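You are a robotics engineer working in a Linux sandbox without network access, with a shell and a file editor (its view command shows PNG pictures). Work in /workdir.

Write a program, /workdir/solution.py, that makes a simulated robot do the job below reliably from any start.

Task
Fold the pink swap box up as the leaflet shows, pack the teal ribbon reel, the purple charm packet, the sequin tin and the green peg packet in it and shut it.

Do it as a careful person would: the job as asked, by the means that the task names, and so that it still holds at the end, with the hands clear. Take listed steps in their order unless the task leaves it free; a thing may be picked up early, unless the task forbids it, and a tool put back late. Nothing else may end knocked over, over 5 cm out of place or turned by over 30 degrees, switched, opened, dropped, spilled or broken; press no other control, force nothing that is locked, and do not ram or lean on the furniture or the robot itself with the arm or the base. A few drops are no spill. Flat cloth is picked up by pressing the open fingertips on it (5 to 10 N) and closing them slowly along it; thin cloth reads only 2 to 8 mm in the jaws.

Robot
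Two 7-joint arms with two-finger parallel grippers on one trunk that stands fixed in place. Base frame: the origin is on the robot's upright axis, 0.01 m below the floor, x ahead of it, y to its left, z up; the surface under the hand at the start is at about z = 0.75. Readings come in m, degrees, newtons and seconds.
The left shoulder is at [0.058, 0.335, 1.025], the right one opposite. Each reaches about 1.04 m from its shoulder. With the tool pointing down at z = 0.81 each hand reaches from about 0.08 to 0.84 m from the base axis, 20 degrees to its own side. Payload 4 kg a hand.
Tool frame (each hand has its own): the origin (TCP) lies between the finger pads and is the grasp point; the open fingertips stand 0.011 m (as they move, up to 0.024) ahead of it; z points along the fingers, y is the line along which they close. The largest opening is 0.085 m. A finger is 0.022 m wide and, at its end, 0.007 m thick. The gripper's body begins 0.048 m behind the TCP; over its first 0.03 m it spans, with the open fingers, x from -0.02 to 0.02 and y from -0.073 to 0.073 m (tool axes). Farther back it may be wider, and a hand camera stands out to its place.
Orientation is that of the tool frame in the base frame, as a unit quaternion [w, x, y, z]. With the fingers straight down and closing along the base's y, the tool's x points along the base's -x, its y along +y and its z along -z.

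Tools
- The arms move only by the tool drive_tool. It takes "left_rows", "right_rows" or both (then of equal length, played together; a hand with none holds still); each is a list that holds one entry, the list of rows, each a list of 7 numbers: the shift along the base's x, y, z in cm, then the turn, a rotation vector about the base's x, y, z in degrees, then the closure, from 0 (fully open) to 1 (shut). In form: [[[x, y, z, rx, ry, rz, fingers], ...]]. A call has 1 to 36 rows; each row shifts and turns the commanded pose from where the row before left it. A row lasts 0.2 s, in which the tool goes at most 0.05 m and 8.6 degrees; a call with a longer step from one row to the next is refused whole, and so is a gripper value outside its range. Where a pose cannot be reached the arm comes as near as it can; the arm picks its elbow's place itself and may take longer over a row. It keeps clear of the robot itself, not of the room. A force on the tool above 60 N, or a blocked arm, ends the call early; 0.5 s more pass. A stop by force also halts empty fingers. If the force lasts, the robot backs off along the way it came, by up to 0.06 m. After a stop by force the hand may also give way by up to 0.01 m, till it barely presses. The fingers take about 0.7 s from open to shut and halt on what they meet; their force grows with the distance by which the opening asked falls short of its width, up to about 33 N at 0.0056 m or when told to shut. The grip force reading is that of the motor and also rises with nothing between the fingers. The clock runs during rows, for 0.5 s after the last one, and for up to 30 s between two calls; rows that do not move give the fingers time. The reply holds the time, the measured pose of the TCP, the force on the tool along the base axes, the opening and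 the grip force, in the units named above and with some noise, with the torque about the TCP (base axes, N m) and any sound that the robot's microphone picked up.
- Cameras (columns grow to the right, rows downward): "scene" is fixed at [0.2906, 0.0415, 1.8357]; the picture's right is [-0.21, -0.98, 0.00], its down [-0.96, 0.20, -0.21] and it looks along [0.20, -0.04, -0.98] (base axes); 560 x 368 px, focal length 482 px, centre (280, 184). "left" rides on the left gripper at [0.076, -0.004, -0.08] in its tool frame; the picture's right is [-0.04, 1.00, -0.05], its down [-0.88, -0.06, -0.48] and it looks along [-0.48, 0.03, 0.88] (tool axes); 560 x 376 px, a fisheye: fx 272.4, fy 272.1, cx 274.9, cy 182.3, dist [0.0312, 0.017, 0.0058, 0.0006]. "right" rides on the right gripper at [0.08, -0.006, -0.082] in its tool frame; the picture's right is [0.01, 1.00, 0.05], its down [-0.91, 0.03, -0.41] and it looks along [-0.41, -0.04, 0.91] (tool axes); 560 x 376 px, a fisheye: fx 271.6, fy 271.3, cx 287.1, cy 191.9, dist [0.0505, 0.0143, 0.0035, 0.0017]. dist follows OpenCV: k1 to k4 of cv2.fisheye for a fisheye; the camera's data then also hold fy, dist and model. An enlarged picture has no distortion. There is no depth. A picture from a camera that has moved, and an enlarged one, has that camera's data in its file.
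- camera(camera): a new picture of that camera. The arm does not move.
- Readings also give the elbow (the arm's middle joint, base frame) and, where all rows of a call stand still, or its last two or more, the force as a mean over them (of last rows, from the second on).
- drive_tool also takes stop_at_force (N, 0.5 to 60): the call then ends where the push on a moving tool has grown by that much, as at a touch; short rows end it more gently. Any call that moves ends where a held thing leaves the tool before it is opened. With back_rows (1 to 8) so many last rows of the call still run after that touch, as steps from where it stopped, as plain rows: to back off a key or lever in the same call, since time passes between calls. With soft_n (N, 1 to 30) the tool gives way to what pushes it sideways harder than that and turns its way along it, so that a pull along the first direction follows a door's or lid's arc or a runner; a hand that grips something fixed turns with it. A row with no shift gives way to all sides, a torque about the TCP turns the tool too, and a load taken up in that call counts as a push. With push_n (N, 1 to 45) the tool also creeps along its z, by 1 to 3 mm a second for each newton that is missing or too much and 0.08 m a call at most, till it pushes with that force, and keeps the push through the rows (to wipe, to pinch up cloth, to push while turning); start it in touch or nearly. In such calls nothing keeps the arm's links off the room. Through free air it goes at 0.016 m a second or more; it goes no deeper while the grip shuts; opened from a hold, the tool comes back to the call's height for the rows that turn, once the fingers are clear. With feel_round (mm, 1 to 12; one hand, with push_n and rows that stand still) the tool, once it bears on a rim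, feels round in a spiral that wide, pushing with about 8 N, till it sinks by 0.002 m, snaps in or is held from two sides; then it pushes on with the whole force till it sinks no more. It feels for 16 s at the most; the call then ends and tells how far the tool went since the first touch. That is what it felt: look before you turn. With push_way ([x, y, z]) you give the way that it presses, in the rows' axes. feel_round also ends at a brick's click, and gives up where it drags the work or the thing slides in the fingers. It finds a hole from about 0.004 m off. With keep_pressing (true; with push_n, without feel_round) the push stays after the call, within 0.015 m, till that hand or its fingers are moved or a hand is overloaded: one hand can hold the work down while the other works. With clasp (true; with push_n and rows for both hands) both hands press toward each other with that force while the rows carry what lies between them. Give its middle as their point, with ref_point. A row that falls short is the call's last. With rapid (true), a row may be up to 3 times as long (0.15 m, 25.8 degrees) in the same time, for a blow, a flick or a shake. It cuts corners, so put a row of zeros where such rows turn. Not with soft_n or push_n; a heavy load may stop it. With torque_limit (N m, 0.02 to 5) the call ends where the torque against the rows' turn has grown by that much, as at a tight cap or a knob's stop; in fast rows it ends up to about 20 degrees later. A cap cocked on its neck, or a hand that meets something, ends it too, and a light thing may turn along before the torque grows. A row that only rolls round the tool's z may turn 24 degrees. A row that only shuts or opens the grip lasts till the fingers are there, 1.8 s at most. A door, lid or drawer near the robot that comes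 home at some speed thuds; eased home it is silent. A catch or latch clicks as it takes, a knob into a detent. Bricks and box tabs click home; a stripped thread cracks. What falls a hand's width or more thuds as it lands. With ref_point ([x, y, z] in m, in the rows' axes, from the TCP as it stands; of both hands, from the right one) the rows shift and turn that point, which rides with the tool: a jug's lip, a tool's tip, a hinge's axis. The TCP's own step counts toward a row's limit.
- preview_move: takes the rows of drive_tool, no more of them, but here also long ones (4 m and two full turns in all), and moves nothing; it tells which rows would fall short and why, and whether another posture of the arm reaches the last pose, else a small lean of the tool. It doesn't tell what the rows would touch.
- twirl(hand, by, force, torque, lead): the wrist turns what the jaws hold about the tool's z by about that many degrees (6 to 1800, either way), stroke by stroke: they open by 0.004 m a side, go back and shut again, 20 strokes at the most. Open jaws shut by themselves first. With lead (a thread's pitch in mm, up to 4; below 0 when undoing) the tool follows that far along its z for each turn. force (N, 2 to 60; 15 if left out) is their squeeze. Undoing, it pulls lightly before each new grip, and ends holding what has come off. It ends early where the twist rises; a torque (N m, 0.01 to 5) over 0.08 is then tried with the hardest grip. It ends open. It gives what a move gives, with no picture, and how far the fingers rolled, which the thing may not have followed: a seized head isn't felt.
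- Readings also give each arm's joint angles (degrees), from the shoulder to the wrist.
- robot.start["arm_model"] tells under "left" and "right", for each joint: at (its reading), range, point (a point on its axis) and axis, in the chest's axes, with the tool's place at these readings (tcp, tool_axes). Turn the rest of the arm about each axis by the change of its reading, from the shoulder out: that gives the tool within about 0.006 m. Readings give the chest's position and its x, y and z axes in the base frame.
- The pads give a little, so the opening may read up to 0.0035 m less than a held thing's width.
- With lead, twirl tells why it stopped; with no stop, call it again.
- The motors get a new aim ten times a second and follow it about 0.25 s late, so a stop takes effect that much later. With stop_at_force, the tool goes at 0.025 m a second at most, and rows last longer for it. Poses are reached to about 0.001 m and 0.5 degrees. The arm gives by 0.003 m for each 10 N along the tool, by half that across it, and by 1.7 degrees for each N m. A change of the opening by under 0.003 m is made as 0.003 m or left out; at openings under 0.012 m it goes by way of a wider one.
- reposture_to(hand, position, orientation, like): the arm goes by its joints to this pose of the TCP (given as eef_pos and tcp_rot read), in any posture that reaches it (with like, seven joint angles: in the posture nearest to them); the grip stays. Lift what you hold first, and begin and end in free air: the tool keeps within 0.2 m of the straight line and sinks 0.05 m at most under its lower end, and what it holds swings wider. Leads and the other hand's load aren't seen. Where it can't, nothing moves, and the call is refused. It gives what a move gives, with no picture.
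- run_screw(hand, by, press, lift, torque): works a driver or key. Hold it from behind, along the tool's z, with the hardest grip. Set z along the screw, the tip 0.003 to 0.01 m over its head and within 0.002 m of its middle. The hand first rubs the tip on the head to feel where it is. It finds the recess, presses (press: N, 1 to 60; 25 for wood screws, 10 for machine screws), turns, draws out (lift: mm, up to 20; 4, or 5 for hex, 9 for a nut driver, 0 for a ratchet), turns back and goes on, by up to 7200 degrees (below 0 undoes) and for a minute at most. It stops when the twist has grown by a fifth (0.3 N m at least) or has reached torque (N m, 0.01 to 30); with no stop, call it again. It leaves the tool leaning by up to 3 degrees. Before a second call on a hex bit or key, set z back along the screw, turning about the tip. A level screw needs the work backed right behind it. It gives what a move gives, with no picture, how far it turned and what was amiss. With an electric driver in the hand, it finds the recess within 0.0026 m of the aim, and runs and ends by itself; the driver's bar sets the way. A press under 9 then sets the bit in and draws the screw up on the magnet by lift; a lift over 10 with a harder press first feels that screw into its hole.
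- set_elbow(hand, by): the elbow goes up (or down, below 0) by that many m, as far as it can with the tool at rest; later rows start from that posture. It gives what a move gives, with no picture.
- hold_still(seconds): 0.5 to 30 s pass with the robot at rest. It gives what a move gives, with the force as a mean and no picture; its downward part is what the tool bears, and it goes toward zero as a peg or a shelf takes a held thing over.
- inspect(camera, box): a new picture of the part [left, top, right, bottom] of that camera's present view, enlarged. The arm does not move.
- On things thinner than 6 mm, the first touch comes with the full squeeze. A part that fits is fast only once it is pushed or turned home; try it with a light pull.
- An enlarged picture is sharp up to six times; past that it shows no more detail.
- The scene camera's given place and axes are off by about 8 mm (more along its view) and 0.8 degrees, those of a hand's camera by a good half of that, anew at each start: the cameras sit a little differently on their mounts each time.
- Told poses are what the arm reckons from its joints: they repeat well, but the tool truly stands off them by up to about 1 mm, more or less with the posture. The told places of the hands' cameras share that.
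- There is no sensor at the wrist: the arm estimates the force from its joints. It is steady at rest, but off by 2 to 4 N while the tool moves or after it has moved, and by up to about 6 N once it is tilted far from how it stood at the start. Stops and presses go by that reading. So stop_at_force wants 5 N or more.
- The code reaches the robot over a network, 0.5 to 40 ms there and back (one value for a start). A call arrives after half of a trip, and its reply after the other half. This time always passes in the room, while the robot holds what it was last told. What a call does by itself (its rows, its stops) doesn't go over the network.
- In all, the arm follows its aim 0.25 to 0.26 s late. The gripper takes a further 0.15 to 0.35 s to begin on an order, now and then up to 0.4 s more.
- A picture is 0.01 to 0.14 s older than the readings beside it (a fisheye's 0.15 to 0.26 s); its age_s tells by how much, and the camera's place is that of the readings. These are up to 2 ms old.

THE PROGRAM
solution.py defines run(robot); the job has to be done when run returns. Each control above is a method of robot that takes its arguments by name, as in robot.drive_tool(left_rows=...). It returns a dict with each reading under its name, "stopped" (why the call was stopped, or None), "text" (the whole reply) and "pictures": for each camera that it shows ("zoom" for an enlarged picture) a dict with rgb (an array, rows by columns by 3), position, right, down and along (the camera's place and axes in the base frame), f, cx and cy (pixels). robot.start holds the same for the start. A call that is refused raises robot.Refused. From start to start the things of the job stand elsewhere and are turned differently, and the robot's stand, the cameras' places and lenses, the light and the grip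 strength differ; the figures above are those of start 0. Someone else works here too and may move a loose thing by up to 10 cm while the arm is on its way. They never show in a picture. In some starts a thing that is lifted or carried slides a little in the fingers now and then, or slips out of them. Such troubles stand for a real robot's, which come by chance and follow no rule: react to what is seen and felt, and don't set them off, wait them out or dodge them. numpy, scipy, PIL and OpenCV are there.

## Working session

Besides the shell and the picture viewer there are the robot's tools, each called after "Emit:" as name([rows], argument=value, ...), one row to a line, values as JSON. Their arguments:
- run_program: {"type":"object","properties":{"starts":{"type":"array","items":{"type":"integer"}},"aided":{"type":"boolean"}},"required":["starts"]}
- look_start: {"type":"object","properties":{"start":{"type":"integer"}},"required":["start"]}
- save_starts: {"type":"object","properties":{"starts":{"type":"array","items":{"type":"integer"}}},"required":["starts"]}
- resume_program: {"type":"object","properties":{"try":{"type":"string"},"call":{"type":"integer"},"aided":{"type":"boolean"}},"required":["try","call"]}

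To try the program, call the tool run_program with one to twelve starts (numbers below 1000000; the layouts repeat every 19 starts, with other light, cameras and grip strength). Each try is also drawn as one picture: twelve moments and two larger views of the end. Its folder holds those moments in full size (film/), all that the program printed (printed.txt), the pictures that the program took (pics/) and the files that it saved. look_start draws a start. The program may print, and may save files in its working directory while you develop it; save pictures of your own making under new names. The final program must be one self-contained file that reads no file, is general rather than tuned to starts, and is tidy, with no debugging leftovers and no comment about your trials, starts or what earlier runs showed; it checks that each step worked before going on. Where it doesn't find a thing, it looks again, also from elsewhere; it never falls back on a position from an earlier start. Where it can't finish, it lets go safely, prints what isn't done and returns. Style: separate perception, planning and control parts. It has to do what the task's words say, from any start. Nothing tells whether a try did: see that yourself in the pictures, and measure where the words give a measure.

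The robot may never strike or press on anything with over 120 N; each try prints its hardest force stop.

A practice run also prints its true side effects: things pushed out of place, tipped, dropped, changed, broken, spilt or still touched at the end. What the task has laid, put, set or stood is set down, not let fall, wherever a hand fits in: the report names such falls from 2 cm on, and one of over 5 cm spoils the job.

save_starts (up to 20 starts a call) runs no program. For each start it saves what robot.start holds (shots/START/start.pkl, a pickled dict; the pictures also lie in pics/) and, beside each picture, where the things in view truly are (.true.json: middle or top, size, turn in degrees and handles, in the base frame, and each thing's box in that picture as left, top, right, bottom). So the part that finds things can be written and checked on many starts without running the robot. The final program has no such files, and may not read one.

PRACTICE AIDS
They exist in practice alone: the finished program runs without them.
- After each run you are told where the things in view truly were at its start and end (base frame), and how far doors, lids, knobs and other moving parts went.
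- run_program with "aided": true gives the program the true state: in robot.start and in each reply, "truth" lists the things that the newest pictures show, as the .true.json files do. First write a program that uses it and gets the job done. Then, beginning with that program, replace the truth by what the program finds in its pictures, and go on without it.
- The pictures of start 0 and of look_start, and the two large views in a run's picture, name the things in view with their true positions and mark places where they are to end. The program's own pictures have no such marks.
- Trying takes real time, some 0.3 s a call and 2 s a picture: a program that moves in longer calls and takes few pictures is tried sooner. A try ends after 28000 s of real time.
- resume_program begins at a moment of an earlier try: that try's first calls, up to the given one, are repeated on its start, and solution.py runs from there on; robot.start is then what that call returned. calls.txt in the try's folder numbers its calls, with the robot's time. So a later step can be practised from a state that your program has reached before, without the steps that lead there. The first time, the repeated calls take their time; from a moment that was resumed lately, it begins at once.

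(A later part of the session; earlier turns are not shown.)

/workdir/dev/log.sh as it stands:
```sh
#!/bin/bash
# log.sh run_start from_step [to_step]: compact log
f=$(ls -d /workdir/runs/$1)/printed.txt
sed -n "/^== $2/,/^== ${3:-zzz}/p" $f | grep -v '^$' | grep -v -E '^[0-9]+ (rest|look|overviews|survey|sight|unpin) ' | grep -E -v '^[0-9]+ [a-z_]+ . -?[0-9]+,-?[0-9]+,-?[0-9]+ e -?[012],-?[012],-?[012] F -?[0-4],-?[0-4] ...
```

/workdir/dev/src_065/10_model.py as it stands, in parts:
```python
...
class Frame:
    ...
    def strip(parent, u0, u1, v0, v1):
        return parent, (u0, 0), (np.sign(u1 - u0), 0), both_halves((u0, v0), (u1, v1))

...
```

```bash
cd /workdir && dev/log.sh 068_start51 stand_lid_up | grep -v ' pin ' | cut -c1-150 | head -60; grep -E 'ITEM|left the tool' runs/068_start51/printed.txt | cut -c1-110 | sed -n '6,30p'
```

```text
== stand_lid_up 447 t 908.9
454 LOOK fit 0.91 [1 2 1 y-1] moved 2 
456 LOOK fit 0.92 [0 1 1 y-1] moved 1 back 4/4 lid -1/-1 flap 58/60
460 swing_lid l -301,0,15 e 4,0,1 F 4,-1,0 g3.1/28  [0 1 1 y-1] lid=-2 flap=56
461 trace l -302,1,15 e 10,1,2 F 14,-3,0 g2.8/29  [-1 1 1 y-1] 
462 trace l -71,1,224 e -1,1,-2 F -2,2,-23 g3.1/29  [-2 0 3 y-1 t2] back=90 lid=3 NBE=90 FBE=90 flap=19 NS=90
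463 swing_lid   [0 0 3 y-1 t1] 
464 trace l -220,1,175 e 6,1,4 F 10,0,-15 g2.8/29  [-3 0 1 y-1] back=51 lid=1 NBE=88 FBE=87 flap=42
465 let_flap_ l -220,0,175 e 6,0,4 F 0,-1,-2 g30.1/0  [-3 0 1 y-1] back=47
466 let_flap_ l -222,0,218 e 0,0,2 F 1,-1,-1 g30.1/0  [-3 0 1 y-1] back=41
472 LOOK fit 0.78 [-1 0 1 y-1] moved 1 back 39/41 lid 2/-0
== shut_lid 472 t 966.3
477 roll_lid_ l -145,0,13 e 0,0,1 F 1,1,0  [-1 0 1 y-1] back=53
478 roll_lid_ l -88,0,35 e -1,0,2 F -2,0,1  [2 0 1 y-1] back=90 NBE=90 FBE=90
479 trace l -103,0,40 e 0,0,3 F -3,0,2  [2 0 1 y-1] lid=55
481 trace l -106,-1,44 e 1,-1,2 F 0,-1,-1  [3 0 1 y-1] lid=74
483 LOOK fit 0.82 [2 -1 1 y0] moved 1 lid 75/75 flap 47/43
485 tuck_flap r 77,0,63 e 1,0,0 F 3,-1,4  [2 0 1 y-1] lid=76 flap=100
486 tuck_flap l -107,-1,50 e 1,-1,6 F -3,3,8 r 82,1,61 e 0,1,0 F -2,-2,4  [2 0 1 y-1] flap=96
   > stopped in row 11 (right hand): the force on the tool passed its limit at 65 N (the readings are from after the stop); the commanded pose is now 
489 shut_lid r 68,1,88 e 2,1,38 F 0,1,10 STOP [3 0 1 y-1] lid=78
491 shut_lid l -262,0,109 e -2,0,-1 F 0,-2,-1  [3 0 1 y-1] lid=80 NW=104 flap=94
492 shut_lid r 160,0,107 e 0,0,-3 F -3,-1,2  [6 1 1 y0] back=86 NW=100 flap=91
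499 LOOK fit 0.88 [1 0 1 y0] moved 4 lid 76/81 flap 72/91
505 roll_lid_ l -90,1,34 e -3,1,1 F -2,-1,1  [2 -1 1 y0] back=89 lid=78 flap=94
506 trace l -105,2,38 e -1,2,1 F -2,3,1  [1 0 1 y0] lid=56 flap=51
508 trace l -107,2,42 e 0,2,0 F 0,0,1  [2 0 1 y0] lid=74
509 tuck_flap r 171,0,80 e 1,0,0 F -1,-2,2  [2 0 1 y0] NW=98
510 LOOK fit 0.81 [1 -1 1 y0] moved 2 lid 75/74 flap 56/51
512 tuck_flap r 77,0,63 e 1,0,0 F 1,-2,2  [2 0 1 y0] lid=76 flap=99
513 tuck_flap l -108,1,48 e 0,1,4 F -5,2,7 r 82,1,61 e 0,1,0 F -2,-1,2  [2 0 1 y0] lid=78 flap=95
   > stopped in row 12 (right hand): the force on the tool passed its limit at 62 N (the readings are from after the stop); the commanded pose is now 
516 shut_lid r 66,0,88 e 0,0,38 F 1,-1,6 STOP [2 0 1 y0] lid=80 flap=93
518 shut_lid l -261,0,109 e -1,0,-1 F 0,-2,0  [2 0 1 y0] NW=102
519 shut_lid r 159,1,109 e -1,1,-1 F -2,0,2  [2 0 1 y0] back=86 lid=82 NW=100 flap=91
525 LOOK fit 0.89 [1 0 1 y0] moved 1 lid 78/82 flap 80/91
531 roll_lid_ l -88,-1,33 e -1,-1,0 F -2,-1,0  [2 0 1 y0] back=89 lid=79 flap=95
533 roll_lid_ r 135,0,37 e 0,0,1 F -3,0,1  [3 0 1 y0] flap=93
534 trace l -107,0,42 e 1,0,0 F -1,-1,-1  [6 0 1 y0] back=86 lid=82 flap=91
535 tuck_flap r 170,0,80 e 0,0,0 F -3,0,1  [6 0 1 y0] NW=98
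536 LOOK fit 0.89 [1 0 1 y0] moved 5 lid 77/82 flap 70/91
538 tuck_flap r 79,-1,64 e 3,-1,1 F 1,-1,5  [4 -1 1 y1] flap=93
539 tuck_flap l -107,0,46 e 1,0,2 F -2,0,3 r 83,0,62 e 1,0,1 F -4,-1,4  [4 -1 1 y1] lid=84
542 shut_lid r 68,0,57 e 2,0,7 F 4,1,16  [4 -1 1 y1] lid=93 top=90 flap=86
551 LOOK fit 0.91 [4 0 1 y0] moved 1 lid 88/93 flap 57/85
END back=87 lid=93 NW=97 NBE=89 NFE=90 FW=95 FBE=89 inner=91 top=90 flap=85 NS=90 FS=90 front=90 FFE=90
298 ITEM teal ribbon reel [ 539. -475.] q0.98 33x33 yaw 90 ([0.54, -0.474, 0.754], [0.047, 0.047, 0.018], 95.0
301 ITEM teal ribbon reel [ 539. -475.] q0.89 32x32 yaw 90 ([0.54, -0.474, 0.754], [0.047, 0.047, 0.018], 95.0
314 ITEM teal ribbon reel [517.  -0.] q0.91 33x32 yaw 0 ([0.518, 0.0, 0.757], [0.047, 0.047, 0.018], 112.0, 0)
323 ITEM sequin tin None ([0.695, 0.368, 0.755], [0.052, 0.052, 0.019], 67.0, 0)
325 ITEM sequin tin [696. 369.] q0.59 40x40 yaw 45 ([0.695, 0.368, 0.755], [0.052, 0.052, 0.019], 67.0, 0)
   > stopped in row 3 (left hand): the held thing left the tool; the commanded pose is now the measured one
336 ITEM sequin tin [677. 341.] q0.59 40x40 yaw 45 ([0.677, 0.341, 0.755], [0.052, 0.052, 0.019], 66.0, 0)
345 ITEM sequin tin None ([0.677, 0.341, 0.755], [0.052, 0.052, 0.019], 66.0, 0)
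347 ITEM sequin tin [676. 341.] q0.66 39x39 yaw 90 ([0.677, 0.341, 0.755], [0.052, 0.052, 0.019], 66.0, 0)
   > stopped in row 5 (left hand): the held thing left the tool; the commanded pose is now the measured one
357 ITEM sequin tin None ([0.677, 0.339, 0.755], [0.052, 0.052, 0.019], 65.0, 0)
359 ITEM sequin tin [676. 338.] q0.68 40x38 yaw 90 ([0.677, 0.339, 0.755], [0.052, 0.052, 0.019], 65.0, 0)
368 ITEM sequin tin [687. 340.] q0.07 34x18 yaw 90 ([0.677, 0.339, 0.755], [0.052, 0.052, 0.019], 65.0, 0)
380 ITEM sequin tin [423.   0.] q0.58 40x39 yaw 0 ([0.425, 0.001, 0.758], [0.052, 0.052, 0.019], 65.0, 0)
389 ITEM purple charm packet [ 714. -443.] q0.88 56x39 yaw 152 ([0.715, -0.443, 0.755], [0.055, 0.037, 0.018],
   > stopped in row 9 (right hand): the held thing left the tool; the commanded pose is now the measured one
401 ITEM purple charm packet [ 628. -281.] q0.93 57x38 yaw 164 ([0.628, -0.28, 0.755], [0.055, 0.037, 0.018], 
410 ITEM purple charm packet [ 627. -280.] q0.90 56x39 yaw 164 ([0.628, -0.28, 0.755], [0.055, 0.037, 0.018], 
423 ITEM purple charm packet [510. -67.] q0.86 56x39 yaw 0 ([0.513, -0.066, 0.758], [0.055, 0.037, 0.018], 0.0
432 ITEM green peg packet [489. 443.] q0.41 61x36 yaw 50 ([0.488, 0.444, 0.754], [0.063, 0.036, 0.018], 50.0, 
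445 ITEM green peg packet [439. -66.] q0.76 64x36 yaw 0 ([0.442, -0.066, 0.757], [0.063, 0.036, 0.018], 1.0, 0
```

```bash
cd /workdir && sed -n '/^== fold_ears/,+4p' runs/068_start26/printed.txt | cut -c1-120;  sed -n '/^== fold_ears/,+3p' runs/068_start53/printed.txt | cut -c1-120; sed -n '/^== fold_ears/,+3p' runs/068_start44/printed.txt | cut -c1-120; grep ' pin ' runs/068_start26/printed.txt | sed -n '7,10p' | cut -c1-100
```

```text
== fold_ears 126 t 275.5
127 fold_ear l 95,130,70 e -1,-1,0 F -1,1,0  [1 -1 1 y0] 
128 fold_ear l 95,129,14 e -1,-1,-1 F 0,1,0  [1 -1 1 y0] 
129 fold_ear l 57,54,15 e 0,-2,0 F 2,-1,0  [-8 -11 1 y-3] NFE=172 NS=81
130 fold_ear l 114,63,14 e -2,-1,-1 F -1,0,0  [-8 -11 1 y-3] NFE=93
== fold_ears 110 t 253.9
111 fold_ear l 95,130,69 e 0,0,-1 F -1,-2,1  [0 -2 0 y0] 
112 fold_ear l 96,130,14 e 0,0,-1 F -1,0,2  [0 -2 0 y0] 
113 fold_ear l 57,56,14 e 0,-1,-1 F -1,-2,2  [-3 -7 0 y-1] NS=84 NFE=167
== fold_ears 109 t 249.0
110 fold_ear l 95,131,69 e 0,1,-1 F 1,-2,0  [2 -1 1 y0] 
111 fold_ear l 95,130,14 e -1,0,-1 F 1,-2,0  [2 -1 1 y0] 
112 fold_ear l 56,56,14 e -1,0,-1 F 2,-1,-1  [2 -2 1 y0] NFE=160 NS=84
107 pin r -15,0,60 e 0,0,0 F 1,0,0  [1 -1 1 y0] 
108 pin r -15,-1,14 e 0,-1,0 F 1,1,0  [1 -1 1 y0] 
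109 pin r -15,0,5 e 0,0,17 F -6,8,30  [1 -1 1 y0] 
110 pin r -15,0,5 e 3,-5,17 F 1,1,27  [1 -1 1 y0] 
```

```bash
cd /workdir && for d in runs/068_* runs/065_start{0,3,7,12}; do sed -n '/^== shut_lid/,$p' $d/printed.txt | grep -E 'tuck_flap|shut_lid . 6.,.*,5. ' | sed -n '3,7p' | grep -v -E ' 1[0-9][0-9],.*\] $' | sed -E 's/^[0-9]+ [a-z_]+ //; s/ e [-0-9,]+//g' | tr '\n' '|' | cut -c1-230; echo; done
python3 - <<'EOF'
import re,glob,cv2,numpy as np
d='/workdir/runs/068_start51'
calls=[l for l in open(d+'/calls.txt')]
cams=[int(l.split()[0].strip(':.')) for l in calls if 'camera' in l and l.split()[0].strip(':.').isdigit()]
P=[p for p in sorted(glob.glob(d+'/pics/*.png')) if '/000_' not in p]
fs=[P[cams.index(n)] for n in (323,368)]; print(fs)
cv2.imwrite('/workdir/v/t.png',np.hstack([cv2.imread(f)[60:330,130:430] for f in fs]))
EOF
```

```text
l 77,0,63 F 4,-2,-1  [2 1 0 y0] lid=77 flap=97 back=87|l 81,1,62 F -1,-1,-1 r -108,-2,46 F -1,0,6  [2 1 0 y0] lid=83 flap=92|l 66,1,56 F 4,2,13  [2 1 0 y0] lid=92 flap=86|

l 77,1,63 F 4,-3,0  [4 0 0 y0] lid=78 flap=100 back=88|l 82,1,62 F 0,-4,-1 r -107,-3,46 F 0,-1,7  [4 0 0 y0] lid=83 flap=92|l 67,1,56 F 6,-4,12  [4 -1 0 y0] lid=93 flap=85|

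l 77,0,63 F 6,2,2  [2 1 1 y0] flap=99|l 82,0,62 F 2,3,2 r -107,-1,47 F -2,-1,5  [3 2 1 y0] lid=82 flap=94|l 68,0,58 F 8,2,21  [3 1 1 y0] lid=92 flap=88|

l 77,0,63 F 6,-2,1  [4 1 1 y0] back=88 lid=77 flap=103|l 81,0,61 F 2,-2,0 r -107,-1,46 F -1,-1,7  [4 0 1 y0] lid=82 flap=94|l 64,1,54 F 1,-1,13  [4 0 1 y0] lid=93 flap=86|

r 77,-1,62 F 6,0,3  [4 2 0 y-1] lid=77 flap=103 back=88|l -107,-1,45 F -1,2,5 r 82,0,61 F 2,1,2  [4 2 0 y-1] lid=84 flap=92|r 65,1,55 F 3,0,15  [4 1 0 y-1] lid=94 flap=85|

r 77,0,63 F 3,-1,4  [2 0 1 y-1] lid=76 flap=100|l -107,-1,50 F -3,3,8 r 82,1,61 F -2,-2,4  [2 0 1 y-1] flap=96|r 171,0,80 F -1,-2,2  [2 0 1 y0] NW=98|

l 77,0,62 F 4,-4,-2  [2 2 0 y1] back=88 lid=77 flap=99|l 81,0,61 F -1,-2,-2 r -108,-1,46 F 0,-1,6  [3 2 0 y1] lid=83 flap=93|l 67,0,56 F 4,-1,11  [3 2 0 y1] top=88 lid=92 flap=86|

l 77,0,63 F 3,0,-2  [5 2 0 y0] lid=77 flap=102 back=88|l 81,1,61 F 1,1,-2 r -107,1,45 F -3,3,7  [5 2 0 y0] lid=83 flap=93|l 65,1,54 F 1,0,10  [5 2 0 y0] lid=93 flap=86|

l 77,1,63 F 0,1,-3  [2 0 1 y0] flap=101 lid=76|l 81,2,61 F -4,1,-3 r -107,0,46 F 0,0,3  [2 -1 1 y1] flap=94 lid=82 back=88|l 67,1,56 F 1,3,10  [2 -1 1 y0] flap=86 lid=93|

l 77,1,63 F 4,1,4  [4 1 0 y1] flap=101 lid=78 back=88|l 83,1,62 F 0,2,3 r -107,-3,47 F -1,2,6  [3 1 0 y1] flap=94 lid=82|l 68,1,57 F 1,3,16  [3 1 0 y1] top=90 flap=86 lid=92|

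l 77,-1,63 F 6,-1,2  [2 -1 1 y0] flap=99|l 81,0,61 F 3,1,3 r -108,-2,47 F -4,-2,3  [3 -1 1 y0] lid=84 flap=92 back=87|l 66,0,56 F 7,-1,18  [3 -2 1 y0] lid=93 flap=85 top=91|

['/workdir/runs/068_start51/pics/370_left.png', '/workdir/runs/068_start51/pics/417_left.png']
```

View /workdir/v/t.png

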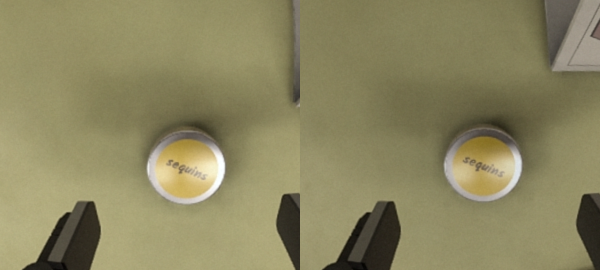

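```bash
cd /workdir && wc -l src/* && cat src/70_job.py
```

```text
  204 src/10_model.py
  276 src/20_box_vision.py
  102 src/30_table_vision.py
  169 src/40_plan.py
  109 src/50_control.py
  271 src/60_skills.py
  379 src/70_job.py
 1510 total

# ======================================================================================
# The job
# ======================================================================================

class Job(Worker):
    """The steps, in the leaflet's order."""

    def survey(self):
        for views in self.overviews():
            self.box, self.mounts, fit = calibrate(views, find_blank(views, ROUGH_TABLE_Z), 10)
            if fit < 0.25:
                continue
            middle, close_views = self.frame.point((-70, 0, 0)), []
            for hand, sign in OUTWARD.items():
                for height, camera in ((220, 0), (160, -95 * sign)):
                    place = np.minimum(middle, (520, np.inf, np.inf)) + (-40, 70 * sign, height)
                    self.travel(hand, BASE.pose(place, 10, 180, camera))
                    close_views.append(self.view(hand))
                if hand == HANDS[-1]:
                    error = self.feel_surface(hand, middle) - CARD - middle[2]
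                self.rest(hand)
            self.box, self.mounts, fit = calibrate(views + close_views, Box(self.frame.moved(dz=error)), 0.01)
            if fit > 0.35:
                break
        else:
            raise Failure('the flat box was not found')
        self.standards = {view.camera: card_colour(view, self.box) for view in views}
        self.table = Table(views, self.box)
        self.work = work_frame(self.table, self.frame, 540)
        self.search(list(KINDS), [views])

    def make_room(self):
        zone = work_zone(self.frame, self.work)
        for _ in range(10):
            item = min(self.items.values(), key=lambda item: zone_distance(zone, item.place))
            if zone_distance(zone, item.place) > 45:
                return
            grasp = self.pick(item.name)
            self.put_down(item.name, grasp.hand, self.parking_poses(item.name, grasp))
            self.rest(grasp.hand)
        raise Failure('items stay in the way')

    def raise_side(self, sign, end):
        edge = EDGE_NAME[sign]
        self.pin(-end, -15 * end, aside=15 * (self.frame.origin[0] > 590))
        self.lift_edge(end, side_hinge(sign, 0))
        self.fold_up(end, side_hinge(sign, 25 * end), {NEAR: 159, FAR: 164}[sign], {
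            edge + ' side': (10, 100), edge + ' front ear': (-40, 0), edge + ' back ear': (-40, 0)})

    def raise_near_side(self):
        self.raise_side(NEAR, BACK)
        self.unpin(FRONT)
        self.rest(self.hand_at(FRONT))

    def slide_to_work_place(self):
        """Draws the box into place by its near side."""
        arms, hand = self.arms, self.hand_at(BACK)
        for _ in range(3):
            self.look(BACK, -60)
            if (np.linalg.norm(self.work.origin - self.frame.origin) < 18
                    and abs(wrap(self.work.yaw - self.frame.yaw)) < 5):
                return self.rest(hand)
            place = self.frame.local(self.box.point('near side', (0, 105)))
            frames = slide_frames(self.frame, self.work)
            way = [frame.pose(place, camera=0) for frame in frames]
            self.travel(hand, Pose(way[0].tip + 35 * UP, way[0].attitude, 40))
            if arms.shift(hand, -35 * UP, 5, stop_at_force=12):
                arms.set_gap(hand, 0)
                if self.pinches_card(hand):
                    arms.follow(hand, way, 15, 1)
                    reached = np.argmin([np.linalg.norm(pose.tip - arms.aim[hand].tip) for pose in way])
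                    self.box = Box(frames[reached], self.box.angles)
                arms.set_gap(hand, 40)
        raise Failure('the blank could not be drawn into place')

    def raise_far_side(self):
        self.raise_side(FAR, FRONT)

    def fold_ears(self):
        for end, word, sweep, least in ((FRONT, 'front', 154, 68), (BACK, 'back', 158, 68)):
            if end == BACK:
                self.unpin(BACK)
                self.rest()
                self.pin(FRONT, 20)
            ears = {f'{edge} {word} ear': sign for sign, edge in EDGE_NAME.items()}
            for _ in range(3):
                for name, sign in ears.items():
                    if self.box.angles[name] < least:
                        self.fold_ear(end, sign, sweep)
                angles = self.look(end, 150 * end, {**SIDES_UP, **dict.fromkeys(ears, (-40, 110))})
                if all(angles[name] >= least for name in ears):
                    break
            else:
                raise Failure(f'the {word} ears do not stay in')
        self.unpin(FRONT)
        self.rest()

    def raise_front_wall(self):
        hand = self.hand_at(FRONT)
        self.pin(BACK, -25, 30)
        for sign in EDGE_NAME:       # square the sides, or the ears' corners stand above the wall
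            self.travel(hand, self.frame.pose((45, 120 * sign, 36)))
            self.trace(hand, Frame.pose, [[(45, v * sign, 36)] for v in (89, 105)], 6)
        for _ in range(3):
            self.lift_edge(FRONT, FRONT_END, 52)
            up = [(np.interp(angle, (3, 50), (86, 72)), angle) for angle in range(5, 96, 5)]
            self.travel(hand, scoop_pose(self.frame, 118, 6))
            self.trace(hand, scoop_pose, [(107, 1.8), (86.5, 2.2)], 5)
            self.trace(hand, scoop_pose, up, 8, still=5)
            self.trace(hand, scoop_pose, [(72, 80), (72, 65), (72, 50), (110, 35)], 12)
            if self.look(FRONT, 170, {'front': (0, 90), 'inner': (0, 70)})['front'] > 25:
                return
        raise Failure('the front wall did not come up')

    def square_front_wall(self):
        """Pushes the creased front wall upright from outside and rolls over onto its top."""
        hand = self.hand_at(FRONT)
        self.travel(hand, tuck_pose(self.frame, 175, 14, 30))
        self.trace(hand, tuck_pose, [
            (140, 14, 30), (128, 21, 35), (115, 27, 40), (107, 30, 40), (107, 38, 40)], 5)
        self.trace(hand, corner_pose, [(40, -1), (40, 2), (30, 7), (20, 11), (10, 14), (0, 16)], 3)

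    def fold_wall_top(self):
        """Pushes the front wall upright and presses its top flat on the ears."""
        hand = self.hand_at(FRONT)
        self.travel(hand, tuck_pose(self.frame, 200, 48, 15))
        self.trace(hand, tuck_pose, [(152, 44, 15), (127, 58, 15)], 5)
        for attempt in range(7):
            self.trace(hand, tuck_pose, [
                (107, 63, 15), (93, 62, 10), (90, 57), (87, 53), (92, 55), (92, 35 - attempt)], 5)
            if attempt:              # a top that is creased already lets the wall lean back
                self.square_front_wall()
            if self.tip(hand)[2] < WALL + 4.2 + 0.3 * attempt:
                return
            self.trace(hand, tuck_pose, [(92, 60)], 5)
        raise Failure('the wall top does not lie flat')

    def stroke_inner_wall_down(self):
        """Strokes from the wall top down the inner wall.  False if the finger stays on top."""
        hand = self.hand_at(FRONT)
        self.trace(hand, tuck_pose, [(82, 40)], 4)
        self.arms.wait(8)
        for u in (68, 62):
            self.trace(hand, tuck_pose, [(u + 8, 46), (u + 3, 42), (u, 33, -2)], 4)
            if self.tip(hand)[2] < WALL - 4:
                return self.trace(hand, tuck_pose, [(u - 3, 22, -4), (u - 9, 13, -6)], 4)
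            self.trace(hand, tuck_pose, [(u + 4, 53)], 4)
        return False

    def push_tabs_home(self):
        """Pushes the inner wall's lower edge till the tabs click.  Returns the edge's u, or None."""
        arms, hand, foot = self.arms, self.hand_at(FRONT), 66
        for reach in (97, 101, 105, 109):
            way = [(foot - 14, 8, -6), (foot - 14, 6, -6), (foot, 6, -6), (reach, 10, -6)]
            if not self.trace(hand, tuck_pose, way, 4, still=2) or self.tip(hand)[0] > reach - FINGER - 3:
                return None
            if self.tip(hand)[2] < 13:           # higher up, a push only wedges the wall on the floor
                for z in (-2, 14, -2):
                    if arms.clicks < 2 and not self.trace(hand, tuck_pose, [(reach, z, -6)], 4, still=1):
                        return None
            foot = self.tip(hand)[0] + FINGER
            if arms.clicks >= 2:
                break
        return foot

    def lock_inner_wall(self):
        arms, hand, holder = self.arms, self.hand_at(FRONT), self.hand_at(BACK)
        arms.clicks = 0
        for clicks in (2, 2, 1, 1):
            arms.shift(holder, np.clip((arms.force(holder)[2] - 32) / 1.6, -7, 0) * UP, 4)
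            foot = self.stroke_inner_wall_down() and self.push_tabs_home()
            if foot:
                self.trace(hand, tuck_pose, [(foot - 12, 7, -6), (foot - 14, 62), (foot + 12, 62)], 8)
                self.trace(hand, tuck_pose, [(foot + 12, 41)], 4, still=2)
            else:
                self.trace(hand, tuck_pose, [(60, self.tip(hand)[2] + 5)], 8)
            arms.shift(hand, 30 * UP, 8)
            self.unpin(BACK)
            self.box = self.box.folded(dict.fromkeys([*branch('front'), 'near front ear', 'far front ear'], 90))
            if self.look(FRONT, 150, {**SIDES_UP, 'front': (10, 100)})['front'] < 74:
                arms.clicks = 0
            if arms.clicks >= clicks:
                return self.rest()
            self.pin(BACK, -25, 30)
            self.square_front_wall()
        raise Failure('the inner wall is not locked')

    def pinches_card(self, hand):
        return self.arms.measured(hand).gap > 1.5

    def swing_lid(self, bend, depth, seconds, back_to):
        """Pinches the flap, swings back wall and lid upright under a light pull, and lowers them.

        Returns whether they got upright.
        """
        arms, hand = self.arms, self.hand_at(BACK)
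        arms.set_gap(hand, 0)
        if not self.pinches_card(hand):
            return False
        self.trace(hand, flap_pose, [(0, bend, depth, 7)], 4, still=2)
        pull = 4 + self.frame.local(flap_pose(self.frame, 0, bend, depth).tip)[0] - self.tip(hand)[0]
        way = [(swing, np.interp(swing, (30, 90), (bend, 20)), depth) for swing in range(0, 94, 3)]
        self.trace(hand, flap_pose, [(*row, pull) for row in way], 12)
        if not self.pinches_card(hand):
            return False
        arms.wait(seconds)
        self.trace(hand, flap_pose, [(*row, pull - 2) for row in way[::-1] if row[0] >= back_to], 12)
        return True

    def let_flap_go(self):
        arms, hand = self.arms, self.hand_at(BACK)
        arms.set_gap(hand, 30)
        arms.shift(hand, -45 * arms.aim[hand].attitude[:, 2], 15)
        self.travel(hand, self.frame.pose((-340, 0, 100), -52), 240)
        self.unpin(FRONT)

    def lay_lid_down(self):
        self.pin(FRONT, LID_PIN, 33, check=False)
        self.box = self.box.folded({'back': 0, 'lid': 0})

    def raise_back_wall(self):
        hand = self.hand_at(BACK)
        self.pin(FRONT, LID_PIN, 33)
        for _ in range(3):
            self.lift_edge(BACK, BACK_END)
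            self.unpin(FRONT)
            self.pin(FRONT, -30, 30)
            self.travel(hand, jaw_pose(self.frame, -352, 14, -42, 36, BACK))
            self.trace(hand, jaw_pose, [(u, 5, -42, 36, BACK) for u in (-344, -324)], 5)
            if self.swing_lid(48, 20, 1, 0):
                return
            self.let_flap_go()
            self.lay_lid_down()
            self.look(BACK, -350, {'flap': (0, 60)})
        raise Failure('the back wall did not come up')

    def fold_flap(self):
        arms, hand = self.arms, self.hand_at(BACK)
        self.unpin(FRONT)
        self.lay_lid_down()
        self.box = self.box.folded({'floor': 3, 'back': 4, 'lid': -1})   # the crease tips the box up
        arms.set_gap(hand, 30)
        arms.shift(hand, -40 * arms.aim[hand].attitude[:, 2], 12)
        self.look(BACK, -350, {'flap': (10, 100)})
        for sweep in (115, 120, 125):
            self.travel(hand, BACK_END.pose(self.frame, 8, 20))
            self.trace(hand, BACK_END.pose, [(-10, a) for a in np.linspace(25, sweep, 10)], 8, still=5)
            self.trace(hand, BACK_END.pose, [(-10, 95), (-10, 75), (-5, 50), (8, 30)], 12)
            if self.look(BACK, -350, {'flap': (10, 100)})['flap'] > 42:
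                return
        raise Failure('the flap does not stay up')

    def fold_wings(self):
        for sign, edge in EDGE_NAME.items():
            self.lift_edge(BACK, wing_hinge(sign, LID_PIN - 4))
            self.fold_up(BACK, wing_hinge(sign, -235), 163, {edge + ' wing': (10, 100)})
        self.unpin(FRONT)
        self.box = self.box.folded({'floor': 0})
        self.rest()

    def is_inside(self, name):
        return np.all(abs(self.frame.local(self.items[name].place)[:2]) < 62)

    def packing_poses(self, name, grasp):
        """The item's place in the box; should that be blocked, the same after a new look."""
        if grasp.lean == GRIP_LEAN and (KINDS[name].round or grasp.width == self.items[name].width):
            idle = FRONT if grasp.hand == self.hand_at(BACK) else BACK
            for _ in range(2):
                yield self.frame.pose((*SLOTS[name], CARD + GRIP_HEIGHT), GRIP_LEAN, 90)
                self.arms.shift(grasp.hand, 30 * UP, 12)
                self.look(idle, 220 * idle)
                self.rest(self.hand_at(idle))
        yield from self.parking_poses(name, grasp)

    def pack(self):
        self.work = work_frame(self.table, self.frame, 600)
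        self.slide_to_work_place()
        for name in SLOTS:
            for _ in range(5):
                self.look(FRONT, 60)
                self.rest(self.hand_at(FRONT))
                grasp = self.pick(name)
                placed = self.put_down(name, grasp.hand, self.packing_poses(name, grasp))
                self.sight(grasp._replace(bearing=0), self.items[name])
                self.rest(grasp.hand)
                if placed and self.is_inside(name):
                    break
            else:
                raise Failure(f'the {name} is not in the box')

    def stand_lid_up(self):
        hand = self.hand_at(BACK)
        for _ in range(3):
            self.pin(FRONT, -30, 30)
            bend = self.look(BACK, -300, {'back': (0, 20), 'lid': (-10, 20), 'flap': (30, 110)})['flap']
            self.travel(hand, flap_pose(self.frame, 0, bend, 70, gap=40), 90)
            self.arms.follow(hand, [flap_pose(self.frame, 0, bend, 14, gap=40)], 10)
            self.swing_lid(bend, 14, 10, 48)
            self.let_flap_go()
            self.box = self.box.folded({'back': 35, 'lid': 5})
            angles = self.look(FRONT, 60, {'back': (0, 70), 'lid': (-5, 50)})
            if angles['back'] + angles['lid'] > 22:
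                return
            self.lay_lid_down()
            self.unpin(FRONT)
        raise Failure('the lid does not stand')

    def roll_lid_over(self):
        """One hand pushes the back wall upright and rolls the lid over; the other backs the box."""
        front, back = self.hand_at(FRONT), self.hand_at(BACK)
        self.travel(back, self.frame.pose((-340, 0, 100), -52))
        self.travel(front, self.frame.pose((104, 0, 36), 45))
        self.stroke(front, [(92, 34)], 45, 5)
        self.stroke(back, [(-330, 20), (-145, 12)], -52, 15)
        self.stroke(back, [(-128, 15), (-118, 24), (-106, 31), (-95, 33), (-87, 33)], -52, 6)
        self.trace(back, palm_pose, [[-30], [-15], [0], [10], [20]], 6)
        self.stroke(front, [(135, 36)], 45, 15)
        self.trace(back, palm_pose, [[30], [38]], 6)
        self.box = self.box.folded({'back': 90, 'lid': 74, 'flap': 42, 'near back ear': 90, 'far back ear': 90})

    def tuck_flap(self):
        """Pushes the flap's end in behind the front wall while the lid comes down."""
        arms, front, back = self.arms, self.hand_at(FRONT), self.hand_at(BACK)
        self.stroke(front, [(170, 80)], 60, 15, still=2)
        seen, _ = track_box([self.view(front)], self.box, {'lid': (70, 78), 'flap': (10, 70)})
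        z = np.clip(seen.frame.local(seen.point('flap', (FLAP_U - FLAP, 0)))[2] - 3, 70, 90)
        self.stroke(front, [(135, z), (115, z)], 70, 15)
        self.stroke(front, [(100, z), (88, z - 4), (76, 63)], 70, 5)
        arms.move([{back: palm_pose(self.frame, lean), front: self.frame.pose((u, 0, 61), 70)}
                   for lean, u in ((42, 77), (45, 82))], 6)
        self.stroke(front, [(110, 64), (140, 64)], 70, 10)

    def shut_lid(self):
        front, back = self.hand_at(FRONT), self.hand_at(BACK)
        for _ in range(3):
            self.roll_lid_over()
            self.tuck_flap()
            self.stroke(front, [(120, 105), (66, 105)], 60, 15)
            self.stroke(front, [(66, 50)], 60, 5, still=3)
            self.arms.shift(back, self.frame.axes @ (-30, 0, 30))
            self.stroke(back, [(-260, 110)], 0, 35)
            self.stroke(front, [(66, 75), (160, 110)], 60, 10)
            self.rest()
            self.box = self.box.folded({'lid': 90, 'flap': 90})
            angles = self.look(FRONT, 170, {'lid': (0, 94), 'flap': (0, 100)})
            if angles['lid'] > 85 and angles['flap'] > 40:
                return self.rest(front)
        raise Failure('the lid does not stay shut')


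STEPS = (
    ('find the things', Job.survey),
    ('make room', Job.make_room),
    ('fold the near side up', Job.raise_near_side),
    ('draw the blank into reach', Job.slide_to_work_place),
    ('fold the far side up', Job.raise_far_side),
    ('fold the ears in', Job.fold_ears),
    ('fold the front wall up', Job.raise_front_wall),
    ('fold the wall top over', Job.fold_wall_top),
    ('lock the inner wall', Job.lock_inner_wall),
    ('fold the back wall up', Job.raise_back_wall),
    ('fold the flap in', Job.fold_flap),
    ('fold the wings in', Job.fold_wings),
    ('pack the box', Job.pack),
    ('stand the lid up', Job.stand_lid_up),
    ('shut the lid', Job.shut_lid),
)


def run(robot):
    job = Job(robot)
    for index, (_, step) in enumerate(STEPS):
        try:
            step(job)
        except (Failure, robot.Refused) as reason:
            print(f'Stopped: {reason}. Not done: ' + '; '.join(name for name, _ in STEPS[index:]))
            job.let_go()
            return
```

```bash
cd /workdir && cat src/60_skills.py
```

```text
class Worker:
    """What the robot knows of the scene, and the skills that the steps are made of."""

    def __init__(self, robot):
        self.arms = Arms(robot)
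        self.box = self.table = self.work = None
        self.mounts, self.standards, self.items = {}, {}, {}

    @property
    def frame(self):
        return self.box.frame

    def hand_at(self, end):
        """The hand on the side of the box's FRONT or BACK."""
        return HANDS[end * self.frame.side < 0]

    def others(self, name):
        return [item for item in self.items.values() if item.name != name]

    def travel(self, hand, pose, height=70):
        return self.arms.travel(hand, pose, self.frame.origin[2] + height)

    def tip(self, hand):
        return self.frame.local(self.arms.measured(hand).tip)

    def trace(self, hand, make_pose, rows, step, **options):
        """Moves the hand through the poses that `make_pose` gives for the box's frame and each row."""
        return self.arms.follow(hand, [make_pose(self.frame, *row) for row in rows], step, **options)

    def stroke(self, hand, points, lean, step, **options):
        """Moves the shut hand through (u, z) points in the box's middle plane."""
        poses = [self.frame.pose((u, 0, z), lean) for u, z in points]
        return self.arms.follow(hand, poses, step, **options)

    def rest(self, *hands):
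        for hand in hands or HANDS:
            home = BASE.pose((440, 370 * OUTWARD[hand], self.frame.origin[2] + 230), camera=0)
            self.travel(hand, home, 230)
            self.arms.reposture(hand, home, [0, 15, 0, 95, 0, 70, 0])

    # ---- looking

    def view(self, hand):
        picture = self.arms.robot.camera(camera=hand)['pictures'][hand]
        return View(hand, picture, self.mounts.get(hand))

    def overviews(self):
        """Pairs of pictures of the whole table, each pair from other places."""
        arms = self.arms
        for x, y in ((420, 300), (500, 200), (360, 420)):
            goals = {hand: BASE.pose((x, y * OUTWARD[hand], 1150), 30, 180, 0) for hand in HANDS}
            arms.move([{hand: aim.at_level(1150) for hand, aim in arms.aim.items()},
                       {hand: Pose(goals[hand].tip, aim.attitude, 0) for hand, aim in arms.aim.items()}])
            for hand in HANDS:
                arms.reposture(hand, goals[hand], [0, 0, 0, 80, 0, 70, 0])
            yield [self.view(hand) for hand in HANDS]

    def look(self, end, u, ranges=None):
        """The hand at that end looks from above `u` and measures the box's place and angles."""
        hand = self.hand_at(end)
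        sightings = []
        for further, height in ((0, 150), (40, 220), (90, 180)):
            vantage = self.frame.pose((u + end * further, 15, height), 25, 90 - 45 * end)
            self.travel(hand, vantage, 115)
            sightings.append(track_box([self.view(hand)], self.box, ranges or {}))
            box, fit = max(sightings, key=lambda sighting: sighting[1])
            if fit > GOOD_FIT:
                break
        if fit < POOR_FIT:
            raise Failure('the box cannot be made out')
        self.box = box
        return box.angles

    def note_items(self, views, names, grid):
        """Looks for these items on the grid and returns the names of those not found."""
        found = {name: find_item(views, self.standards, name, grid) for name in names}
        self.items.update({name: item for name, item in found.items() if item})
        return [name for name in names if not found[name]]

    def search(self, names, first_views=()):
        """Looks for these items all over the table."""
        grid = Grid((580, 0, self.frame.origin[2]), 350, 720, 2.5)
        for views in itertools.chain(first_views, self.overviews()):
            names = self.note_items(views, names, grid)
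            if not names:
                return
        raise Failure('not found: ' + ', '.join(names))

    # ---- working the card

    def feel_surface(self, hand, place):
        """The height of what lies under that place."""
        arms = self.arms
        self.travel(hand, BASE.pose(place + 25 * UP, camera=0))
        for _ in range(4):
            arms.shift(hand, -35 * UP, 4, stop_at_force=7)
            arms.shift(hand, -4 * UP, still=2)
            if arms.measured(hand).tip[2] - arms.aim[hand].tip[2] > 2:
                return arms.measured(hand).tip[2]
        raise Failure('the table was not felt')

    def pin(self, end, u, lean=38, aside=0, check=True):
        """The hand at that end holds the card down at `u`, leaning out of the other's way."""
        arms, hand = self.arms, self.hand_at(end)
        towards = 90 - end * (90 - aside)
        for _ in range(3):
            high, low, pressed = (self.frame.pose((u, 0, z), lean, towards) for z in (60, 14, -12))
            self.travel(hand, high)
            landed = arms.follow(hand, [low], 5, stop_at_force=12) and arms.follow(hand, [pressed], 4, 2)
            if landed:               # give way sideways, so that the card does not creep
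                arms.shift(hand, arms.force(hand) * (0.55, 0.55, 0), still=2)
                if not check:
                    return
            self.look(-end, u - 165 * end)
            if landed and np.linalg.norm(self.tip(hand) - (u, 0, 7)) < 15:
                return
            self.unpin(end)
        raise Failure('the card could not be held down')

    def unpin(self, end):
        hand = self.hand_at(end)
        self.arms.shift(hand, 28 * UP, 7)
        self.arms.shift(hand, 55 * UP, 20)

    def beside_table(self, hand, hinge):
        """Whether the finger, set down by the panel, would catch on the table's edge."""
        arms = self.arms
        if not -45 < self.table.depth(arms.aim[hand].tip) < 15:
            return False
        self.trace(hand, hinge.pose, [(8, 0, -6)], 3, still=1)
        return arms.measured(hand).tip[2] - arms.aim[hand].tip[2] < 2.2

    def lift_edge(self, end, hinge, sweep=60):
        """Presses on the edge of a flat panel and lifts it by friction, till a finger fits under.

        The card gives way with the hand that holds it, so the stroke is moved after it.
        """
        arms, hand = self.arms, self.hand_at(end)
        sag = hinge.outward[1]       # an arm bends down as it pushes away from the robot
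        for press in (19, 21, 23, 25):
            self.travel(hand, hinge.pose(self.frame, 8, 0, 8))
            low = -0.7 if self.beside_table(hand, hinge) else -3.5
            self.trace(hand, hinge.pose, [(8, 0, low), (0, 0, low), (-press, 0, low + 1 + 3 * sag)], 3, still=1)
            moved = hinge.moved_in(1.5 * np.clip(1 - hinge.clearance(self.tip(hand)), 0, 10))
            arc = [(-press, angle, 5 * sag + 3) for angle in np.linspace(0, sweep, 16)]
            self.trace(hand, moved.pose, [(-press, 0, low + 1 + 5 * sag), *arc], 4)
            lifted = np.linalg.norm(arms.measured(hand).tip - arms.aim[hand].tip) > 7
            self.trace(hand, hinge.pose, [(0, sweep - 4), (9, sweep - 14), (15, 28)], 6)
            self.box = self.box.folded({hinge.name: 26 * lifted})
            self.look(end, hinge.u + end * (140 if hinge.bearing % 180 else 60),
                      {hinge.name: (20 * lifted, 60)})
            if lifted or hinge.edge_height(self.box) > 18:
                return
        raise Failure(f'the {hinge.name} did not come up')

    def fold_up(self, end, hinge, sweep, ranges):
        """Sweeps a lifted panel far over and holds it there, so that it springs back to upright."""
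        hand = self.hand_at(end)
        for _ in range(3):
            self.travel(hand, hinge.pose(self.frame, 5, 0, 1))
            self.trace(hand, hinge.pose, [(-8, 0), *[(-11, a) for a in np.linspace(10, sweep, 17)]], 7)
            self.arms.wait(10)
            self.trace(hand, hinge.pose, [(-11, a) for a in np.linspace(sweep, 50, 7)], 12)
            angle = self.look(end, hinge.u + end * 120, ranges)[hinge.name]
            if angle > 83:
                return
            sweep = min(sweep + 92 - angle, 174)
        if angle < 76:
            raise Failure(f'the {hinge.name} does not stay up')

    def fold_ear(self, end, sign, sweep):
        arms, hand = self.arms, self.hand_at(end)
        self.travel(hand, ear_pose(self.frame, end, sign, -35, 30))
        arms.follow(hand, [ear_pose(self.frame, end, sign, a) for a in np.linspace(-35, sweep, 19)], 8, 5)
        arms.follow(hand, [ear_pose(self.frame, end, sign, a) for a in np.linspace(sweep, 55, 8)], 12)

    # ---- handling the items

    def holds(self, hand):
        return self.arms.measured(hand).gap > max(self.arms.aim[hand].gap + 0.5, 15)

    def squeeze(self, hand, width):
        """Shuts the jaws little by little, no further than it takes to hold the item."""
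        for gap in np.arange(width - 3, width - 16, -3.5):
            self.arms.set_gap(hand, gap)
            if self.holds(hand) and self.arms.grip_force(hand) > 12:
                return True
        return False

    def sight(self, grasp, item):
        """Finds the item anew: from just above it, from further off, or anywhere on the table."""
        grid = Grid(item.place, 160, 160, 1.5)
        for back, height in ((0, 60), (90, 150)):
            place = item.place - back * np.array([*cos_sin(grasp.bearing), 0])
            self.travel(grasp.hand, grasp_pose(grasp, place, height, Arms.OPEN))
            if not self.note_items([self.view(grasp.hand)], [item.name], grid):
                return
        self.search([item.name])
        self.rest()

    def pick(self, name):
        """Takes hold of the item and returns the grasp."""
        arms = self.arms
        for _ in range(6):
            expected = self.items[name]
            approach = plan_grasp(expected, self.others(name), self.box)
            self.sight(approach, expected)
            item = self.items[name]
            grasp = plan_grasp(item, self.others(name), self.box)
            if grasp.hand != approach.hand:
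                self.rest(approach.hand)
            if np.linalg.norm(item.place - expected.place) > 15:
                continue
            above, around = (grasp_pose(grasp, item.place, z, min(grasp.width + 22, Arms.OPEN))
                             for z in (28, GRIP_HEIGHT))
            self.travel(grasp.hand, above, 60)
            if arms.follow(grasp.hand, [around], 5, stop_at_force=10) and self.squeeze(grasp.hand, grasp.width):
                return grasp
            arms.set_gap(grasp.hand, above.gap)
            arms.follow(grasp.hand, [above], 10)
        raise Failure(f'the {name} could not be picked up')

    def carry(self, name, hand, pose):
        """Takes the held item to that pose, gently.  False if it slipped out or met something."""
        arms = self.arms
        pose = pose._replace(gap=arms.aim[hand].gap)
        level = self.frame.origin[2] + (66 if len(self.box.standing_points()) else 40)
        arrived = False
        if (arms.follow(hand, [arms.aim[hand].at_level(level)], 12) and self.holds(hand)
                and arms.follow(hand, [pose.at_level(level)], 30, 1) and self.holds(hand)):
            arms.follow(hand, [pose.at_level(pose.tip[2] - 1.5)], 5, stop_at_force=8)
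            arrived = self.holds(hand) and arms.measured(hand).tip[2] < pose.tip[2] + 10
        self.items[name] = self.items[name]._replace(
            place=arms.measured(hand).at_level(self.frame.origin[2]).tip,
            yaw=np.degrees(np.arctan2(*arms.aim[hand].attitude[1::-1, 0])))
        return arrived

    def release(self, hand):
        arms = self.arms
        arms.set_gap(hand, arms.measured(hand).gap + 8)
        arms.shift(hand, 55 * UP, 12)

    def put_down(self, name, hand, poses):
        """Sets the held item down at the first of these poses that is free.  False if it slipped."""
        for pose in poses:
            arrived = self.carry(name, hand, pose)
            if arrived or not self.holds(hand):
                self.release(hand)
                return arrived
        raise Failure(f'there is no room for the {name}')

    def parking_poses(self, name, grasp):
        """Poses that leave the item out of the way, turned so that it is easy to take again."""
        zone, taken = work_zone(self.frame, self.work), [item.place for item in self.others(name)]
        lengthwise = not KINDS[name].round and grasp.width == self.items[name].length
        turned = grasp._replace(bearing=45 * OUTWARD[grasp.hand] * lengthwise)
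        for _ in range(3):
            taken.append(parking_spot(self.table, zone, grasp.hand, taken))
            yield grasp_pose(turned, taken[-1], GRIP_HEIGHT, 0)

    def let_go(self):
        """Sets down what is held and takes both hands away."""
        arms = self.arms
        for hand in HANDS:
            if self.holds(hand):
                arms.follow(hand, [arms.aim[hand].at_level(self.frame.origin[2])], 5, stop_at_force=8)
            arms.set_gap(hand, arms.measured(hand).gap + 10)
            arms.shift(hand, -40 * arms.aim[hand].attitude[:, 2], 10)
        if self.box:
            self.rest()
```

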